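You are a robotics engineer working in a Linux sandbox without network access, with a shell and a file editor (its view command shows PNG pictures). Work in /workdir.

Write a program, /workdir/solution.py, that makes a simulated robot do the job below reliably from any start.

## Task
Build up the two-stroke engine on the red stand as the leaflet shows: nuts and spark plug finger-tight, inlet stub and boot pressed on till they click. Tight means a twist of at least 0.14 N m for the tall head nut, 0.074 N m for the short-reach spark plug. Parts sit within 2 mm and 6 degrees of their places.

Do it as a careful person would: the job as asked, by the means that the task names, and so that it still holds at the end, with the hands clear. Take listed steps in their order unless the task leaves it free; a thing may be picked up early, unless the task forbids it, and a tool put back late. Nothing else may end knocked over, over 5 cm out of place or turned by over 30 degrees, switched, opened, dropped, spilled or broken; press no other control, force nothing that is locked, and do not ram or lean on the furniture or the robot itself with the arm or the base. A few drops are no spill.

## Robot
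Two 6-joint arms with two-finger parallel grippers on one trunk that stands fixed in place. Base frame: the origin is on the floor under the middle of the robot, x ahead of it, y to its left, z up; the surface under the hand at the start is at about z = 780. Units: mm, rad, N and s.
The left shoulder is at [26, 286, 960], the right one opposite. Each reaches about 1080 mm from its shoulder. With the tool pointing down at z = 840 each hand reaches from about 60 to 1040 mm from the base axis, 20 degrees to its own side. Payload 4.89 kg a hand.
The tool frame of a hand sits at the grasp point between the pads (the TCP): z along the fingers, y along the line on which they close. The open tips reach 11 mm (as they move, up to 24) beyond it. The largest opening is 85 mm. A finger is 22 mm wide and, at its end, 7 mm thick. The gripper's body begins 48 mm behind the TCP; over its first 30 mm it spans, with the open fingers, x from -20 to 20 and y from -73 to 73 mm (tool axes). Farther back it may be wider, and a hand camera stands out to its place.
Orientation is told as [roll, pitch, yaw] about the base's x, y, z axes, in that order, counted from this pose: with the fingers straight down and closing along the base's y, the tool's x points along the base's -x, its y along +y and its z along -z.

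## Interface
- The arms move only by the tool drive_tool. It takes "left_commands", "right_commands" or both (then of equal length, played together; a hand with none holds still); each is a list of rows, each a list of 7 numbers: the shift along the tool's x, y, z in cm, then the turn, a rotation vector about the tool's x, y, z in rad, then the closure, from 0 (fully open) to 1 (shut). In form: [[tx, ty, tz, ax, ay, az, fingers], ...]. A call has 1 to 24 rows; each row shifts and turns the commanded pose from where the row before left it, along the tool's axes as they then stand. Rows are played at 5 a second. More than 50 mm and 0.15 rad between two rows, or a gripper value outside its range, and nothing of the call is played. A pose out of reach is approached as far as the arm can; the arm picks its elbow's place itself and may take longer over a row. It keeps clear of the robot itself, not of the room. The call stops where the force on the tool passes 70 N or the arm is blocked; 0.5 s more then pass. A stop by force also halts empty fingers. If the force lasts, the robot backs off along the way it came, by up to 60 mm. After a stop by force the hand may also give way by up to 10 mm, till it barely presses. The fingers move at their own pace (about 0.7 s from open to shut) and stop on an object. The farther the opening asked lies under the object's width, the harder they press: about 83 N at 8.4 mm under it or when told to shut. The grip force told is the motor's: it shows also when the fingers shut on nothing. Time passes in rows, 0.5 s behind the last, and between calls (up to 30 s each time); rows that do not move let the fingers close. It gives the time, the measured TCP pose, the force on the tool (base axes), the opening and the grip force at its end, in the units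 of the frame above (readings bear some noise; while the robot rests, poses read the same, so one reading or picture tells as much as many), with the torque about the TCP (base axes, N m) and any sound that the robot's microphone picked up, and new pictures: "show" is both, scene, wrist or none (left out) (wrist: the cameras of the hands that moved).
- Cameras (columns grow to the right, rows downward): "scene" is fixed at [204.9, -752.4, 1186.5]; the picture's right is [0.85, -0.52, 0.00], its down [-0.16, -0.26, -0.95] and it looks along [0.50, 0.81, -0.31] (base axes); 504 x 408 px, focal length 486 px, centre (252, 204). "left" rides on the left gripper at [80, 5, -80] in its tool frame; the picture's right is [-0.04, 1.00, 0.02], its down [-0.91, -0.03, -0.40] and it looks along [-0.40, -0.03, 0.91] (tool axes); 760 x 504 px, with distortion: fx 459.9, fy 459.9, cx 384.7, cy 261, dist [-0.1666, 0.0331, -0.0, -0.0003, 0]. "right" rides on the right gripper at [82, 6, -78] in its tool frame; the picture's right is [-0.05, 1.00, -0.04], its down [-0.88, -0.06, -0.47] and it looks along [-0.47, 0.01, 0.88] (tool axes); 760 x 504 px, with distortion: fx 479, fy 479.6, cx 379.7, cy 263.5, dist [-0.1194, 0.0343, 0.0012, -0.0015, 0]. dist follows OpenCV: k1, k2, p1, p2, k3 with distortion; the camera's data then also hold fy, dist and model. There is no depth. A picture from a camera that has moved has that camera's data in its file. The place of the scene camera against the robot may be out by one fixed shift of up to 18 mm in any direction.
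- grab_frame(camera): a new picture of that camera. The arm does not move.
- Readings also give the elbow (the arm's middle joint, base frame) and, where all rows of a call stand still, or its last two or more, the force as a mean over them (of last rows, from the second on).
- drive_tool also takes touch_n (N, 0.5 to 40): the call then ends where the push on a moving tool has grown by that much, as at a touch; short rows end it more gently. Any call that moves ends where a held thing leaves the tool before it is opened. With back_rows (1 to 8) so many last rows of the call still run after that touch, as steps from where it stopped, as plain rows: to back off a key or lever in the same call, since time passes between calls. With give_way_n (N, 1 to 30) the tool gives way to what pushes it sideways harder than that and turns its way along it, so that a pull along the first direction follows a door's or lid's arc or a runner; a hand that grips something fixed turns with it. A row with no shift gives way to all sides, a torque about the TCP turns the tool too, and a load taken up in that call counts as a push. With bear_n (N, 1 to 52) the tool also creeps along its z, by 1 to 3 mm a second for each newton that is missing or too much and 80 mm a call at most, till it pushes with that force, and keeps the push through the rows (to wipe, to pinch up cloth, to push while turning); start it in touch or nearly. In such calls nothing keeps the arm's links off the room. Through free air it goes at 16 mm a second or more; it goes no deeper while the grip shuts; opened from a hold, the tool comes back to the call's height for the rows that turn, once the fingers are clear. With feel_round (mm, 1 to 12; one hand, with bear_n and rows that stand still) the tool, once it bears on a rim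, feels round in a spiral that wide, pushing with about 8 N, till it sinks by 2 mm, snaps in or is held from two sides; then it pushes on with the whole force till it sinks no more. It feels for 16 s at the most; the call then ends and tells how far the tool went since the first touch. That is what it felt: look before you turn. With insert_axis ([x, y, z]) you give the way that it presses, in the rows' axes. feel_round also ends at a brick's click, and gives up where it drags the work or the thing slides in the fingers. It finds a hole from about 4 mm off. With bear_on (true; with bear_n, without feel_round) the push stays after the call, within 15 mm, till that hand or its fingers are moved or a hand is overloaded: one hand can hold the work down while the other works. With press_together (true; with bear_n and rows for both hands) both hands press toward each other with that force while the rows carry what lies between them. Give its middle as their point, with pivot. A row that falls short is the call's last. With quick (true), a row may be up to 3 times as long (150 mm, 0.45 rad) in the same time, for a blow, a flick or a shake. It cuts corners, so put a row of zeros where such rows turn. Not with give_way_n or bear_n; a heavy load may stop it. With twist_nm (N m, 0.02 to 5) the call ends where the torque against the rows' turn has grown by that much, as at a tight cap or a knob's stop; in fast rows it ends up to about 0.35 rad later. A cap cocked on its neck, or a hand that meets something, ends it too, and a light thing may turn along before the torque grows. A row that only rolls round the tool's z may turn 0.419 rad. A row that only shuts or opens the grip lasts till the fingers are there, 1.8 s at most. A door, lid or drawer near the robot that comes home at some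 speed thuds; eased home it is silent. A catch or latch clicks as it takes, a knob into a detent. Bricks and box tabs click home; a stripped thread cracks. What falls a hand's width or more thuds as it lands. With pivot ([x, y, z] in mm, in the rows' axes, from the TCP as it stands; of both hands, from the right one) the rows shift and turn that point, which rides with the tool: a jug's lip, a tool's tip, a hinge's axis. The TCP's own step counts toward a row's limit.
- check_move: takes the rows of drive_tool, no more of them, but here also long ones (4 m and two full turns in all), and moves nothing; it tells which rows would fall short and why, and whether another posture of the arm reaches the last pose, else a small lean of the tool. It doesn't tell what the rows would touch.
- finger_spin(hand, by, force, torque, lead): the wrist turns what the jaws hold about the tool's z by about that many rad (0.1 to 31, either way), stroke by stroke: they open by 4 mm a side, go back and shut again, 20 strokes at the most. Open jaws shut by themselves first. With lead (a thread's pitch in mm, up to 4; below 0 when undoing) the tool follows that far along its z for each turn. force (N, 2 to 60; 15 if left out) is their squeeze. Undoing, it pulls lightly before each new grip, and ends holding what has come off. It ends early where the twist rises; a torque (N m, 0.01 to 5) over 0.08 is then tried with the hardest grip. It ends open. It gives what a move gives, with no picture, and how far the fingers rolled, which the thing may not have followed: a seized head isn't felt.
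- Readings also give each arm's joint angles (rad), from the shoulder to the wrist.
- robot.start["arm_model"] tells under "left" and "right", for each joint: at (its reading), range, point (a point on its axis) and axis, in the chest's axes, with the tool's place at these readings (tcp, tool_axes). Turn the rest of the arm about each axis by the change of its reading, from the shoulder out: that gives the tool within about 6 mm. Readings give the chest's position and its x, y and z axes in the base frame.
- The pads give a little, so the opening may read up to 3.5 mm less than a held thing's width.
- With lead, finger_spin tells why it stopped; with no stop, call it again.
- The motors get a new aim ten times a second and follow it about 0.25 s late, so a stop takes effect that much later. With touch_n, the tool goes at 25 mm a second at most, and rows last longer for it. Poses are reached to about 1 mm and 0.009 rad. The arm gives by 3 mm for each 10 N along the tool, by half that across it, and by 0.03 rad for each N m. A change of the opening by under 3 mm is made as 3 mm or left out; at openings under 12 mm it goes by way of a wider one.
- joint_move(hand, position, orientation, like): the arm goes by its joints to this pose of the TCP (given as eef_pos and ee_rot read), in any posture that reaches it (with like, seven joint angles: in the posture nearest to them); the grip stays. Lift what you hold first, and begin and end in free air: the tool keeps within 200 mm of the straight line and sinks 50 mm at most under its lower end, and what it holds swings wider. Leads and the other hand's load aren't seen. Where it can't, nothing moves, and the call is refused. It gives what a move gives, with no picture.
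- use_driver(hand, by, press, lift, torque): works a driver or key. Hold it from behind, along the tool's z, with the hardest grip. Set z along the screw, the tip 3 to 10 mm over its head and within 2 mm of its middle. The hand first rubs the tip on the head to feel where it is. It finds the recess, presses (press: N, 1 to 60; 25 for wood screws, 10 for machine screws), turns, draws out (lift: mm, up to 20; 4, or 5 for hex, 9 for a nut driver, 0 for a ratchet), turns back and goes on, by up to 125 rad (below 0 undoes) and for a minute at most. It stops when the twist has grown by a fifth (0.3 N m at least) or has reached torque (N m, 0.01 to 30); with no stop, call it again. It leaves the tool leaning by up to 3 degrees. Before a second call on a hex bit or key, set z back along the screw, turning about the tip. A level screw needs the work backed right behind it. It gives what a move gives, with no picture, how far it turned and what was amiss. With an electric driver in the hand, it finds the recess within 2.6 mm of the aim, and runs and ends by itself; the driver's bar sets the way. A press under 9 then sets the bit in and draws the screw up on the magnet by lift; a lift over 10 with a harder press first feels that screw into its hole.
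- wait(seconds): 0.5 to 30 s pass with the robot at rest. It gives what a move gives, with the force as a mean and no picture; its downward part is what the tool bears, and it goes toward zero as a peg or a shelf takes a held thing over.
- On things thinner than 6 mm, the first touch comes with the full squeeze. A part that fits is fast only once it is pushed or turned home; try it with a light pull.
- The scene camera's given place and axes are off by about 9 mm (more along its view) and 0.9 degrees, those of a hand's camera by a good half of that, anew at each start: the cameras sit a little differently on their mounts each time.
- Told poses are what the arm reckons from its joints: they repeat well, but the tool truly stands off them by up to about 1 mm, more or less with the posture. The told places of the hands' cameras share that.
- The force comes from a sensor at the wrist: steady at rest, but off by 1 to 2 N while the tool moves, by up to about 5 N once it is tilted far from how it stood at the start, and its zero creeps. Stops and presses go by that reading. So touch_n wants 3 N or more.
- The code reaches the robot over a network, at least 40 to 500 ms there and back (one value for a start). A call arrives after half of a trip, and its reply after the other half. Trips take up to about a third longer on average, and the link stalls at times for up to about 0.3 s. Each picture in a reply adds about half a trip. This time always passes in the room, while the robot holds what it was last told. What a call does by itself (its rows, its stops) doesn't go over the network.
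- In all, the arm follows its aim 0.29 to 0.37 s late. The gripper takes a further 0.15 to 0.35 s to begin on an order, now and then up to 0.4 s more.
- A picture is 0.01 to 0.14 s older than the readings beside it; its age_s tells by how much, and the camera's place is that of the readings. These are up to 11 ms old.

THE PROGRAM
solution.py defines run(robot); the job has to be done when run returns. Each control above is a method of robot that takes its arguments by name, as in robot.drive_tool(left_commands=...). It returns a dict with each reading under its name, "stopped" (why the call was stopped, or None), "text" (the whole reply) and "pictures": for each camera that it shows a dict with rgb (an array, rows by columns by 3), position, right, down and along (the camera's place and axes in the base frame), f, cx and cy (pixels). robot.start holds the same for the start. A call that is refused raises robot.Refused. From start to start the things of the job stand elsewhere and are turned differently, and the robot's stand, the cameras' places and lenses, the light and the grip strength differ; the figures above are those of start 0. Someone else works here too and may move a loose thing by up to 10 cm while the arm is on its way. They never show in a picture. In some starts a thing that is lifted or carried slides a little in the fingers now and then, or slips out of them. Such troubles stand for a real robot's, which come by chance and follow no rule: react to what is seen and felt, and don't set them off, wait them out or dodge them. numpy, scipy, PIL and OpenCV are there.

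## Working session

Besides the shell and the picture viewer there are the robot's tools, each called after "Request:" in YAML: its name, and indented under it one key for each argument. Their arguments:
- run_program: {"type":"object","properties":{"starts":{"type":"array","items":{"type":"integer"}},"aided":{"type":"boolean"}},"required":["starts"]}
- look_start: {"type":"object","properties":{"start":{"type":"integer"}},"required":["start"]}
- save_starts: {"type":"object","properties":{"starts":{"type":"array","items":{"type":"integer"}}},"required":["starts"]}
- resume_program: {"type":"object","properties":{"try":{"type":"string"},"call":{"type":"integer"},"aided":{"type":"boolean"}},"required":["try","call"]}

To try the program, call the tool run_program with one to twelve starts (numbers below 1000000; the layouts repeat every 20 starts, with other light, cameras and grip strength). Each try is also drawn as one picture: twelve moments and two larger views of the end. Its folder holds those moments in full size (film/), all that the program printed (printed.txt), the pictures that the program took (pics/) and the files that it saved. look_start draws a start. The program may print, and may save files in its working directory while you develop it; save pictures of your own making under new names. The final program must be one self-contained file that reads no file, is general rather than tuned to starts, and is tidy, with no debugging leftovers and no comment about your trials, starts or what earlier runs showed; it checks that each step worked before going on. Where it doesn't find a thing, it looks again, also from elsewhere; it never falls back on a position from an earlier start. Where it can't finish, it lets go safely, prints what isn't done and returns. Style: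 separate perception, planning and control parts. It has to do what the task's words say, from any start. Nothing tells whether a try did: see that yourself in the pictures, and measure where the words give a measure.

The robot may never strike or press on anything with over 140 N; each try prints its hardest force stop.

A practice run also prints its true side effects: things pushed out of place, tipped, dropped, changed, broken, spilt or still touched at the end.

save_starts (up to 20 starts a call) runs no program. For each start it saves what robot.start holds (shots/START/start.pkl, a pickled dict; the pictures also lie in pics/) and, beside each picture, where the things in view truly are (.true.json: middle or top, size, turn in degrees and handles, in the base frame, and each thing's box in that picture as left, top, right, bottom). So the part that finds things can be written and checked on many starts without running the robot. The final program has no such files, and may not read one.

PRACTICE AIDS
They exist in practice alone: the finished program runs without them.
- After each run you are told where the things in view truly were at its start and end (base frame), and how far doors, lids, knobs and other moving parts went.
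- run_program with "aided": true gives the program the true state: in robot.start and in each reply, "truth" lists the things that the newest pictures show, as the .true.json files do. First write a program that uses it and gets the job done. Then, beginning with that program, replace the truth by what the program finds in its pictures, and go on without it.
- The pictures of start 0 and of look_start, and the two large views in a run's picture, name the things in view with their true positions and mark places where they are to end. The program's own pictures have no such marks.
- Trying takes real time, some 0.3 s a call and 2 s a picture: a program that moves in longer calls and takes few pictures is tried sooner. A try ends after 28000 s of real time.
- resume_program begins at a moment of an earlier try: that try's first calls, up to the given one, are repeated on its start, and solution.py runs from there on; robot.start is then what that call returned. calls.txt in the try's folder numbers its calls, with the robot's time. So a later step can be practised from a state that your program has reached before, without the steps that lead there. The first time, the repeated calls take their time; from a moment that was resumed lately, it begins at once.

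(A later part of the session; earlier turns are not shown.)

Request:
run_program:
  starts: [9,49,69,89]
  aided: true

```text
start 9: the program ran to its end; ended at 159 s after 57 calls; force stops 0; side effects: none; picture: runs/031_start9/film.png
truly, at the start (base frame, mm): reed valve block middle [343.0, -225.0, 807.0], turned 154.0 degrees; green base gasket middle [350.0, 295.0, 803.0], turned -87.0 degrees; finned cylinder barrel middle [550.0, 289.0, 826.0], turned 22.0 degrees; copper head gasket middle [342.0, 425.0, 803.0], turned 113.0 degrees; cylinder head middle [485.0, 434.0, 810.0], turned -87.0 degrees; hollow dowel middle [538.0, -67.0, 794.0], turned -12.0 degrees; head washer middle [355.0, -51.0, 797.0], turned 97.0 degrees; hollow dowel middle [442.0, -107.0, 794.0], turned 149.0 degrees; head washer middle [355.0, -93.0, 797.0], turned 82.0 degrees; head washer middle [355.0, -137.0, 797.0], turned -95.0 degrees; rubber inlet stub middle [491.0, -140.0, 803.0], turned 94.0 degrees; tall head nut middle [414.0, -164.0, 794.0], turned 139.0 degrees; tall head nut middle [562.0, -170.0, 794.0], turned -48.0 degrees; tall head nut middle [497.0, -201.0, 794.0], turned -86.0 degrees; tall head nut middle [507.0, -258.0, 785.0], turned 100.0 degrees; short-reach spark plug middle [556.0, -245.0, 797.0], turned -23.0 degrees
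truly, at the end (base frame, mm): reed valve block middle [345.0, -227.0, 807.0], turned 154.0 degrees; green base gasket middle [350.0, 295.0, 803.0], turned -87.0 degrees; finned cylinder barrel middle [550.0, 289.0, 826.0], turned 22.0 degrees; copper head gasket middle [342.0, 425.0, 803.0], turned 113.0 degrees; cylinder head middle [485.0, 434.0, 810.0], turned -87.0 degrees; hollow dowel middle [537.0, -66.0, 795.0], turned -15.0 degrees; head washer middle [356.0, -53.0, 797.0], turned 97.0 degrees; hollow dowel middle [444.0, -109.0, 794.0], turned 150.0 degrees; head washer middle [356.0, -95.0, 797.0], turned 82.0 degrees; head washer middle [357.0, -139.0, 797.0], turned -95.0 degrees; head washer middle [357.0, -182.0, 797.0], turned -88.0 degrees; rubber inlet stub middle [492.0, -141.0, 803.0], turned 94.0 degrees; tall head nut middle [413.0, -168.0, 794.0], turned -137.0 degrees; tall head nut middle [561.0, -173.0, 794.0], turned -131.0 degrees; tall head nut middle [494.0, -203.0, 794.0], turned -175.0 degrees; tall head nut middle [507.0, -258.0, 785.0], turned 100.0 degrees
([538.0, -67.0, 801.0], [792.0, 809.0])]
    shut [541.8 -62.1 831.2] [-0.6 -1.9  0.9] [1.7, 1.5, 44.7] w0.0/35 [([538.0, -67.0, 795.0], [786.0, 804.0])]
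the fingers missed the dowel
    TRUE [([537.0, -66.0, 795.0], [787.0, 804.0]), ([444.0, -109.0, 794.0], [787.0, 801.0])]
                                                                                                                                                                                                                                                                                                                                                                                                                                                                                                                                                                                                                                                                                                                                                                                                                                                                                                                                                                                                                                                                                                                                                                                                                                                                                                                                                                                                                                                                                                                                                                                                                                                                                                                                                                                                                                                                                                                                                                                                                                                                                                                                                                                                                                                                                        
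END real 623 step None

start 49: the program ran to its end; ended at 172 s after 62 calls; force stops 0; side effects: none; picture: runs/031_start49/film.png
truly, at the start (base frame, mm): reed valve block middle [343.0, -225.0, 807.0], turned 154.0 degrees; green base gasket middle [350.0, 295.0, 803.0], turned -87.0 degrees; finned cylinder barrel middle [550.0, 289.0, 826.0], turned 22.0 degrees; copper head gasket middle [342.0, 425.0, 803.0], turned 113.0 degrees; cylinder head middle [485.0, 434.0, 810.0], turned -87.0 degrees; hollow dowel middle [538.0, -67.0, 794.0], turned -12.0 degrees; head washer middle [355.0, -51.0, 797.0], turned 97.0 degrees; hollow dowel middle [442.0, -107.0, 794.0], turned 149.0 degrees; head washer middle [355.0, -93.0, 797.0], turned 82.0 degrees; head washer middle [355.0, -137.0, 797.0], turned -95.0 degrees; head washer middle [355.0, -180.0, 797.0], turned -89.0 degrees; rubber inlet stub middle [491.0, -140.0, 803.0], turned 94.0 degrees; tall head nut middle [414.0, -164.0, 794.0], turned 139.0 degrees; tall head nut middle [562.0, -170.0, 794.0], turned -48.0 degrees; tall head nut middle [497.0, -201.0, 794.0], turned -86.0 degrees; tall head nut middle [507.0, -258.0, 785.0], turned 100.0 degrees
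truly, at the end (base frame, mm): reed valve block middle [342.0, -226.0, 807.0], turned 154.0 degrees; green base gasket middle [350.0, 295.0, 803.0], turned -87.0 degrees; finned cylinder barrel middle [550.0, 289.0, 826.0], turned 22.0 degrees; cylinder head middle [485.0, 434.0, 810.0], turned -87.0 degrees; hollow dowel middle [456.0, -300.0, 785.0], turned -12.0 degrees; head washer middle [354.0, -51.0, 797.0], turned 97.0 degrees; hollow dowel middle [442.0, -108.0, 794.0], turned 149.0 degrees; head washer middle [354.0, -94.0, 797.0], turned 82.0 degrees; head washer middle [355.0, -137.0, 797.0], turned -95.0 degrees; head washer middle [355.0, -180.0, 797.0], turned -89.0 degrees; rubber inlet stub middle [490.0, -140.0, 803.0], turned 94.0 degrees; tall head nut middle [411.0, -167.0, 794.0], turned -138.0 degrees; tall head nut middle [559.0, -173.0, 794.0], turned -131.0 degrees; tall head nut middle [493.0, -202.0, 794.0], turned -170.0 degrees; tall head nut middle [507.0, -258.0, 785.0], turned 100.0 degrees; short-reach spark plug middle [555.0, -246.0, 797.0], turned -23.0 degrees
/34 [([545.0, -69.0, 807.0], [801.0, 814.0])]
    hand #17 0.63 [ 0.63 -0.23  0.  ] [-1.6 -1.9  0. ] w9.9/34
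      169 to4 d[  0.6   0.2 -23.9] F[-0.2 -0.2  0.6] Tz0.00 w9.7/34 STOP 
    TRUE [([544.0, -69.0, 835.0], [828.0, 842.0]), ([444.0, -111.0, 794.0], [787.0, 801.0])]
                                                                                                                                                                                                                                                                                                                                                                                                                                                                                                                                                                                                                                                                                                                                                                                                                                                                                                                                                                                                                                                                                                                                                                                                                                                                                                                                                                                                                                                                                                                                                                                                                                                                                                                                                                                                                                                                                                                                                                                                                                                                                                                                                                                                                                                                                        
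END real 668 step None

start 69: the program ran to its end; ended at 158 s after 60 calls; force stops 0; side effects: none; picture: runs/031_start69/film.png
truly, at the start (base frame, mm): reed valve block middle [343.0, -225.0, 807.0], turned 154.0 degrees; green base gasket middle [350.0, 295.0, 803.0], turned -87.0 degrees; finned cylinder barrel middle [550.0, 289.0, 826.0], turned 22.0 degrees; copper head gasket middle [342.0, 425.0, 803.0], turned 113.0 degrees; cylinder head middle [485.0, 434.0, 810.0], turned -87.0 degrees; hollow dowel middle [538.0, -67.0, 794.0], turned -12.0 degrees; head washer middle [355.0, -51.0, 797.0], turned 97.0 degrees; hollow dowel middle [442.0, -107.0, 794.0], turned 149.0 degrees; head washer middle [355.0, -93.0, 797.0], turned 82.0 degrees; head washer middle [355.0, -137.0, 797.0], turned -95.0 degrees; head washer middle [355.0, -180.0, 797.0], turned -89.0 degrees; rubber inlet stub middle [491.0, -140.0, 803.0], turned 94.0 degrees; tall head nut middle [421.0, -175.0, 794.0], turned 70.0 degrees; tall head nut middle [563.0, -154.0, 794.0], turned 145.0 degrees; tall head nut middle [493.0, -194.0, 794.0], turned 176.0 degrees; tall head nut middle [507.0, -258.0, 785.0], turned 100.0 degrees
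truly, at the end (base frame, mm): reed valve block middle [344.0, -225.0, 807.0], turned 154.0 degrees; finned cylinder barrel middle [550.0, 289.0, 826.0], turned 22.0 degrees; cylinder head middle [485.0, 434.0, 810.0], turned -87.0 degrees; hollow dowel middle [454.0, -298.0, 785.0], turned -12.0 degrees; head washer middle [355.0, -51.0, 797.0], turned 97.0 degrees; hollow dowel middle [443.0, -107.0, 794.0], turned 149.0 degrees; head washer middle [355.0, -94.0, 797.0], turned 82.0 degrees; head washer middle [356.0, -137.0, 797.0], turned -95.0 degrees; head washer middle [356.0, -180.0, 797.0], turned -89.0 degrees; rubber inlet stub middle [491.0, -140.0, 803.0], turned 94.0 degrees; tall head nut middle [419.0, -174.0, 794.0], turned 153.0 degrees; tall head nut middle [565.0, -151.0, 794.0], turned 62.0 degrees; tall head nut middle [494.0, -190.0, 794.0], turned 93.0 degrees; tall head nut middle [507.0, -258.0, 785.0], turned 100.0 degrees; short-reach spark plug middle [557.0, -245.0, 797.0], turned -22.0 degrees; spark plug boot middle [436.0, -216.0, 797.0], turned 73.0 degrees
/74 [([544.0, -68.0, 806.0], [799.0, 814.0])]
    hand #17 0.67 [ 0.19  0.01 -0.  ] [-3.1 -2.5  0. ] w9.6/75
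      155 to4 d[  1.1  -0.8 -21.7] F[-0.8 -0.7  0.7] Tz0.01 w9.6/74 STOP 
    TRUE [([544.0, -66.0, 834.0], [827.0, 841.0]), ([447.0, -109.0, 794.0], [787.0, 801.0])]
                                                                                                                                                                                                                                                                                                                                                                                                                                                                                                                                                                                                                                                                                                                                                                                                                                                                                                                                                                                                                                                                                                                                                                                                                                                                                                                                                                                                                                                                                                                                                                                                                                                                                                                                                                                                                                                                                                                                                                                                                                                                                                                                                                                                                                                                                        
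END real 593 step None

start 89: the program ran to its end; ended at 144 s after 58 calls; force stops 0; side effects: none; picture: runs/031_start89/film.png
truly, at the start (base frame, mm): reed valve block middle [343.0, -225.0, 807.0], turned 154.0 degrees; green base gasket middle [350.0, 295.0, 803.0], turned -87.0 degrees; finned cylinder barrel middle [550.0, 289.0, 826.0], turned 22.0 degrees; copper head gasket middle [342.0, 425.0, 803.0], turned 113.0 degrees; cylinder head middle [485.0, 434.0, 810.0], turned -87.0 degrees; hollow dowel middle [538.0, -67.0, 794.0], turned -12.0 degrees; head washer middle [355.0, -51.0, 797.0], turned 97.0 degrees; hollow dowel middle [442.0, -107.0, 794.0], turned 149.0 degrees; head washer middle [355.0, -93.0, 797.0], turned 82.0 degrees; head washer middle [355.0, -137.0, 797.0], turned -95.0 degrees; head washer middle [355.0, -180.0, 797.0], turned -89.0 degrees; rubber inlet stub middle [491.0, -140.0, 803.0], turned 94.0 degrees; tall head nut middle [421.0, -175.0, 794.0], turned 70.0 degrees; tall head nut middle [563.0, -154.0, 794.0], turned 145.0 degrees; tall head nut middle [493.0, -193.0, 794.0], turned 176.0 degrees; tall head nut middle [507.0, -258.0, 785.0], turned 100.0 degrees
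truly, at the end (base frame, mm): reed valve block middle [345.0, -226.0, 807.0], turned 154.0 degrees; green base gasket middle [350.0, 295.0, 803.0], turned -87.0 degrees; finned cylinder barrel middle [550.0, 289.0, 826.0], turned 22.0 degrees; copper head gasket middle [342.0, 425.0, 803.0], turned 113.0 degrees; cylinder head middle [485.0, 434.0, 810.0], turned -87.0 degrees; hollow dowel middle [536.0, -65.0, 792.0], turned -91.0 degrees; head washer middle [356.0, -51.0, 797.0], turned 98.0 degrees; hollow dowel middle [444.0, -107.0, 794.0], turned 150.0 degrees; head washer middle [356.0, -94.0, 797.0], turned 82.0 degrees; head washer middle [357.0, -137.0, 797.0], turned -95.0 degrees; head washer middle [357.0, -180.0, 797.0], turned -88.0 degrees; rubber inlet stub middle [492.0, -139.0, 803.0], turned 95.0 degrees; tall head nut middle [420.0, -173.0, 794.0], turned 154.0 degrees; tall head nut middle [566.0, -150.0, 794.0], turned 62.0 degrees; tall head nut middle [495.0, -189.0, 794.0], turned 93.0 degrees; tall head nut middle [507.0, -258.0, 785.0], turned 100.0 degrees
2 [([539.0, -68.0, 798.0], [790.0, 807.0])]
    shut [541.7 -61.7 829. ] [0.6 1.4 1.7] [7.3, 0.0, 45.1] w0.0/41 [([539.0, -67.0, 792.0], [786.0, 798.0])]
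the fingers missed the dowel
    TRUE [([536.0, -65.0, 792.0], [786.0, 798.0]), ([444.0, -107.0, 794.0], [787.0, 801.0])]
                                                                                                                                                                                                                                                                                                                                                                                                                                                                                                                                                                                                                                                                                                                                                                                                                                                                                                                                                                                                                                                                                                                                                                                                                                                                                                                                                                                                                                                                                                                                                                                                                                                                                                                                                                                                                                                                                                                                                                                                                                                                                                                                                                                                                                                                                        
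END real 559 step None
```

```bash
cd /workdir && ls && wc -l src/* && cat mk.sh && ls dev
```

```text
__pycache__
dev
mk.sh
mont.py
pics
runs
shots
solution.py
src
start0
tab.py
tab2.py
v
   114 src/a_geometry.py
   154 src/b_camera.py
   307 src/c_shapes.py
   108 src/d_fit.py
   215 src/e_search.py
   162 src/e_world.py
    65 src/f_plan.py
    77 src/f_room.py
   292 src/f_steps.py
   138 src/g_arm.py
   169 src/h_looks.py
   299 src/i_hands.py
    86 src/j_job.py
  2186 total
#!/bin/bash
# mk.sh            -> the final program;  mk.sh dev/x.py ... -> library + helpers + experiment
cd /workdir
if [ $# = 0 ]; then cat src/*.py > solution.py; else cat src/*.py dev/dbg.py "$@" > solution.py; fi
python3 -m py_compile solution.py
all.sh
at.py
base.py
cal
cam.py
data.py
dbg.py
e1.py
e2.py
e3.py
ed.py
odd.sh
sh.py
st.sh
t1.py
t10.py
t11.py
t12.py
t13.py
t14.py
t15.py
t16.py
t17.py
t18.py
t2.py
t20.py
t21.py
t22.py
t23.py
t24.py
t25.py
t26.py
t27.py
t28.py
t3.py
t4.py
t5.py
t6.py
t7.py
t8.py
t9.py
t_cal.py
t_fing.py
two.sh
who.py
why.py
x0.py
x1.py
x2.py
x3.py
x4.py
```

```bash
cd /workdir && cat src/i_hands.py
```

```text
# =====================================================================================
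# Control: handling the parts
# =====================================================================================

RUBBER = (STUB, BOOT)
STROKE = 5.2                    # turn of the wrist in one stroke
SPIN_GRIPS = {NUT: (13.0, 9.0), PLUG: (12.4, 41.0)}   # width, and height of the fingertips over the part's foot


class Moved(Setback):
    """The thing no longer lies as it did."""


@dataclass
class Load:
    """A thing in the fingers."""
    thing: Thing                # as it lay before
    grasp: Grasp
    origin: Pose                # of the tool, as it was gripped
    squeeze: float

    @property
    def points(self):
        return self.grasp.held(self.thing.kind.shape.skin)


class Fitter(Scout):
    def __init__(self, robot):
        super().__init__(robot)
        self.load = None
        self.astray = None      # a thing that has got away, as it was last known

    def holds_load(self):
        return bool(self.load) and self.arm.squeeze > min(3.0, 0.4 * self.load.squeeze) and not self.arm.emptied

    def confirm(self, thing):
        """The thing as it looks from straight above."""
        for view in self.look(thing.middle, 150 + 2 * thing.kind.radius, STRAIGHT_DOWN, 1):
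            seen = look_again(thing, view, self.bench.bodies([]))
            if seen.sureness > 0.9:
                return seen
        self.bench.doubt(thing)
        self.astray = thing
        raise Moved(f"the {thing.kind.name} is gone from its place")

    def sight(self, thing, grasp):
        """Takes a last look at the thing from just above it. Returns where to grip it, and how deep that lies."""
        arm, bench, kind = self.arm, self.bench, thing.kind
        planned, covers = grasp.tool_at(thing.pose), bench.bodies([])
        depth = bench.relief(thing.middle, 1.0).rise(arm_points(arm.linkage, planned, grasp.width), 6)
        arm.asked_width = grasp.opening
        self.go(planned.shifted(UP * (depth + 14)))
        view = arm.picture()
        seen = look_again(thing, view, covers) if shown(thing, [view], covers) > 0.5 else replace(thing, score=0.0)
        if seen.sureness < 0.7:
            seen = self.confirm(thing)
            arm.asked_width = grasp.opening
            self.go(planned.shifted(UP * (depth + 14)))
        tool, thing.pose = following(planned, thing, seen), seen.pose
        if norm(tool.p - planned.p) > 4 or norm(turn_vector(tool.R.T @ planned.R)) > 0.3:
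            raise Moved(f"the {kind.name} has moved")
        return tool, depth

    def take(self, thing, grasp):
        arm, kind = self.arm, thing.kind
        tool, depth = self.sight(thing, grasp)
        arm.settle(tool.shifted(UP * (depth + 3)))
        for _ in range(3):
            if arm.pose.p[2] > tool.p[2] + 0.5:
                arm.move(tool, 4.0, touch_n=4)
        if arm.pose.p[2] > tool.p[2] + 2:
            raise Setback(f"the fingers don't get down to the {kind.name}")
        if grasp.grip.scraping:
            arm.press(6)
        if kind not in SQUEEZE or grasp.grip.scraping:
            arm.grip_lightly(grasp.width, 5.0 if kind in SQUEEZE else 2.0)
        else:
            arm.grip(grasp.width - SQUEEZE[kind])
        if kind in RUBBER:
            arm.drive(arm.still(8))     # it gives at first, and springs back
        self.lift(thing, grasp, depth + 15)

    def lift(self, thing, grasp, by):
        """Lifts the thing on which the fingers have closed."""
        arm, kind = self.arm, thing.kind
        self.bench.loose.remove(thing)
        if arm.squeeze < 1 or abs(arm.width - grasp.width) > (7 if kind in RUBBER else 3.2):
            self.astray = thing
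            raise Setback(f"the fingers missed the {kind.name}")
        held = rolled_like(kind, arm.pose.inverse() @ thing.pose, grasp.held)
        held.p[1] = grasp.held.p[1]
        self.load, arm.emptied = Load(thing, replace(grasp, held=held), arm.pose, arm.squeeze), False
        arm.rise(by, 8.0)
        self.look_in_hand()

    def fish_out(self, thing):
        """Takes a thing out of the tray's nest, which has room for one finger only, and sets it down in the open."""
        arm, bench, helper = self.arm, self.bench, self.arms["left"]
        thing.pose = self.confirm(thing).pose
        nest = bench.boards[TRAY].pose @ NEST
        way = nest.R[:, 1] * np.sign((thing.middle - nest.p) @ nest.R[:, 1])
        behind = np.min((thing.skin - nest.p) @ way) - 2
        opening = (NEST_ROOM[1] + NEST_WALL) * nest.scale + 2.5 - behind
        place = nest.p + way * (behind + opening / 2) + UP * tip_reach(opening)
        tool = min((Pose(place, tool_axes(heading(way) + yaw)) for yaw in (ACROSS, -ACROSS)), key=arm.linkage.strain)
        high = tool.shifted(UP * 150)
        poses = arm.linkage.between(arm.linkage.parked, high, 40) + arm.linkage.between(high, tool, 40)
        brace = bracing(bench, helper.linkage, place, way, np.vstack([arm_points(arm.linkage, p, opening) for p in poses]))
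        if not brace:
            raise Setback("there is no room to hold the tray down")
        with self.holding_down(helper, brace):
            arm.asked_width = opening
            self.go(high)
            arm.move(tool.shifted(UP * 60))
            slid = bench.follow_nest(arm.picture())
            thing.pose = slid @ thing.pose
            self.drag_up(thing, slid @ tool, slid.R @ way, NEST_DEPTH * nest.scale)
        spot = bench.free_spots(thing, 1)[0][0]
        rest = resting(thing.kind, thing.pose.R, nest.scale).shifted(spot)
        self.put_down(self.load.origin.shifted(rest.p - thing.pose.p), rest)

    @contextmanager
    def holding_down(self, helper, pose):
        """Has the other hand bear down in this pose for the while."""
        arm, helper.asked_width = self.arm, 0.0
        try:
            self.use(helper.side)
            self.go(pose.shifted(UP * 25))
            helper.settle(pose.shifted(UP * 15))
            helper.move(pose.shifted(-UP * 8), 4.0, touch_n=5)
            helper.press(45, bear_on=True)
            self.arm = arm
            yield
        finally:
            self.arm.rise(110)
            self.use(helper.side)
            helper.rise(20, 2.0)
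            self.use(arm.side)

    def drag_up(self, thing, tool, way, depth):
        """With one finger behind the thing and one beyond the wall: drags it up the wall, and closes on it.

        Near the top the hand leans back, so that the outer finger is over the wall before the thing can tip."""
        arm, width = self.arm, np.ptp(thing.skin @ way)
        arm.settle(tool.shifted(UP * (depth + 12)))
        arm.move(tool.shifted(-UP * 3), 3.0, touch_n=6)
        if arm.pose.p[2] > tool.p[2] + 3:
            raise Setback(f"the finger does not get behind the {thing.kind.name}")
        floor, reach = arm.pose.p[2], tip_reach(arm.width)
        arm.move(Pose(arm.pose.p + way * 16 + UP * 0.5, tool.R), 1.0, touch_n=5)
        arm.move(arm.pose.shifted(way * 3), 2.0); note('pressed')
        arm.rise(floor + depth - 4 - arm.pose.p[2], FISH); note('up')
        tip, lean = arm.pose.p - UP * reach - way * arm.width / 2, turn(np.cross(way, UP) * 0.3)
        arm.move(Pose(at_height(tip, floor - reach + depth - 3.5) + lean @ (arm.pose.p - tip), lean @ tool.R)); note('lean')
        arm.grip(width - SQUEEZE[thing.kind]); note('shut')
        arm.move(Pose(tip + way * 4 + UP * (reach + 14), tool.R), 5.0)
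        thing.pose = thing.pose.shifted(way * ((arm.pose.p - thing.middle) @ way) + UP * (arm.pose.p[2] - floor - 6))
        grip = Grip(max(arm.width, width) / thing.pose.scale, 0, 0, 0, 0, 0)
        self.lift(thing, Grasp(grip, arm.pose.inverse() @ thing.pose, 0), 20)

    def look_in_hand(self):
        """Sees how the load sits in the fingers now. Returns the picture."""
        arm, load = self.arm, self.load
        if not self.holds_load():
            raise Setback(f"the {load.thing.kind.name} slipped out")
        view = arm.picture()
        seen = in_fingers(load.thing.kind, load.grasp.held, arm.pose, load.origin.R.T, view, self.bench.covers())
        if seen.sureness > 0.7 and load.thing.kind is not BOOT:
            load.grasp.held = seen.pose
        return view

    def let_go(self, rise):
        self.arm.grip(self.load.grasp.width + 7)
        self.load = None
        self.arm.rise(rise)

    def put_down(self, tool, rest):
        """Sets the load down gently with the hand in one pose, so that it comes to rest in the other."""
        arm, load = self.arm, self.load
        self.go(tool.shifted(UP * 32), load.points)
        arm.settle(tool.shifted(UP * 24))
        if not arm.move(tool.shifted(-UP * 6), 4.0, touch_n=4):
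            raise Setback(f"there is nothing to set the {load.thing.kind.name} on")
        self.bench.loose.append(Thing(load.thing.kind, rest))
        self.let_go(30)

    def put_on(self, step, placing):
        """Carries the load over its seat, lines it up by sight, lowers it and lets go."""
        arm, bench, load = self.arm, self.bench, self.load
        turned = Pose(UP * step.rests, bench.engine.R.T @ placing.part.R)
        meets = (step.meets - step.rests) * bench.engine.scale
        for attempt in range(3):
            self.go(load.grasp.tool_at(bench.seat(step) @ turned).shifted(UP * (meets + 14)), load.points)
            view = self.look_in_hand()
            covers = [(step.kind.shape, arm.pose @ load.grasp.held)]
            bench.follow_engine([view], bench.seat(step)(UP * step.meets), covers, 1.0 if attempt else 0.3)
            home = load.grasp.tool_at(bench.seat(step) @ turned)
            arm.settle(home.shifted(UP * (meets + 2.5)))
            height = self.lower(step, home, meets, placing.fall)
            if step.kind is WASHER and self.holds_load():
                self.look_in_hand()
                height = (arm.pose @ load.grasp.held).p[2] - bench.seat(step).p[2]
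            if not self.holds_load():
                raise Setback(f"the {step.kind.name} slipped out")
            if height < max(min(meets - 1.8, placing.fall + 5), 1.6):
                return self.let_go(meets - height + 25)
            arm.rise(meets + 8 - height, 8.0)
        raise Setback(f"the {step.kind.name} does not go on")

    def lower(self, step, home, meets, fall):
        """Lowers the load toward the tool's home pose, feeling past what is in the way. Returns the height left."""
        arm = self.arm

        def height():
            return arm.pose.p[2] - home.p[2]

        for _ in range(12):
            entering = height() > meets - 4
            end = max(fall - 1, meets - 6) if entering else fall - 1
            stopped = arm.rise(end - height(), 2.0 if entering else 5.0, touch_n=4.5)
            before = height()
            if before < fall + 1 or before < min(fall + 3, meets - 2.5) or not self.holds_load():
                break
            if stopped:
                arm.press(8)
                if height() > before - 1:
                    arm.press(8, feel_round=3.5)
                if height() > before - 1 and before < meets - 5:
                    arm.press(25)
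                if height() > before - 1:
                    break
        if step.kind is BASE_GASKET:
            arm.rise(1.5)
            arm.jiggle(1.3)     # its corners tend to catch on the dowels
        elif step.pushed and fall < 1 and height() < 5 and self.holds_load():
            arm.press(step.pushed)
        return height()

    def press_on(self, step, height):
        """Presses the part home with the fingertips, from this height over its seat."""
        arm, seat = self.arm, self.bench.seat(step)
        grasp = Planner(self.bench, step, arm.linkage).pressing()
        if not grasp:
            raise Setback(f"there is no room to press on the {step.kind.name}")
        tool = grasp.tool_at(seat)
        above = max(height, step.meets - step.kind.height) * seat.scale + 6
        arm.asked_width = grasp.width
        self.go(tool.shifted(UP * (above + 4)))
        arm.settle(tool.shifted(UP * above))
        arm.move(tool.shifted(-UP * 3), 5.0, touch_n=5)
        for force in (20, 38, 52) if step.clicks else (step.pushed or 8,):
            if not (step.clicks and arm.clicked) and arm.pose.p[2] > tool.p[2] - 6:
                arm.press(force)
        if step.clicks and not arm.clicked and arm.pose.p[2] > tool.p[2] - 6:
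            arm.move(tool.shifted(-UP * 19), 2.0)
        self.go(tool.shifted(UP * (above + 10)))
        if step.clicks and not arm.clicked:
            raise Setback(f"the {step.kind.name} did not click")

    def screw_home(self, step, height):
        """Runs the part down its thread from this height over its seat, and tightens it."""
        arm, seat = self.arm, self.bench.seat(step)
        width, tips, height = np.multiply([*SPIN_GRIPS[step.kind], height], seat.scale)
        place = seat.p + UP * (tips + tip_reach(width))
        wound_back = Pose(place, arm.linkage.neutral(place, -UP)[0] @ turn_z(-STROKE / 2))
        arm.asked_width = width + 8
        self.go(wound_back.shifted(UP * (height + step.kind.height - tips + 12)))
        arm.settle(wound_back.shifted(UP * (height + step.kind.height - tips + 5)))
        if arm.move(wound_back.shifted(UP * height), 4.0, touch_n=6):
            raise Setback(f"the fingers don't get round the {step.kind.name}")
        for _ in range(14):
            arm.settle(wound_back.shifted(UP * height))
            arm.grip(width - 5)
            if arm.squeeze < 3:
                raise Setback(f"the {step.kind.name} is not on its thread")
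            snug = arm.roll(STROKE, step.pitch, twist_nm=0.12)
            arm.grip(width + 7)
            turned = arm.linkage.roll(arm.pose) + STROKE / 2
            height = max(0.0, height - step.pitch * turned / (2 * np.pi))
            arm.roll(STROKE / 2 - turned if snug else -turned)
            if snug and arm.tighten(step.pitch, step.torque):
                return arm.rise(step.kind.height - tips + 15)
            if snug:
                arm.roll(-STROKE / 2 - arm.linkage.roll(arm.pose))
        raise Setback(f"the {step.kind.name} does not get tight")

    def free_hand(self):
        """After a setback: lifts the hand clear, and puts back what it still holds."""
        arm = self.arm
        if self.holds_load():
            with suppress(Setback):
                arm.rise(15, 8.0)
                return self.put_down(self.load.origin, self.load.thing.pose)
        if self.load:
            self.astray, self.load = Thing(self.load.thing.kind, arm.pose @ self.load.grasp.held), None
        arm.grip(arm.width + 8)
        arm.rise(25, 10.0)
```

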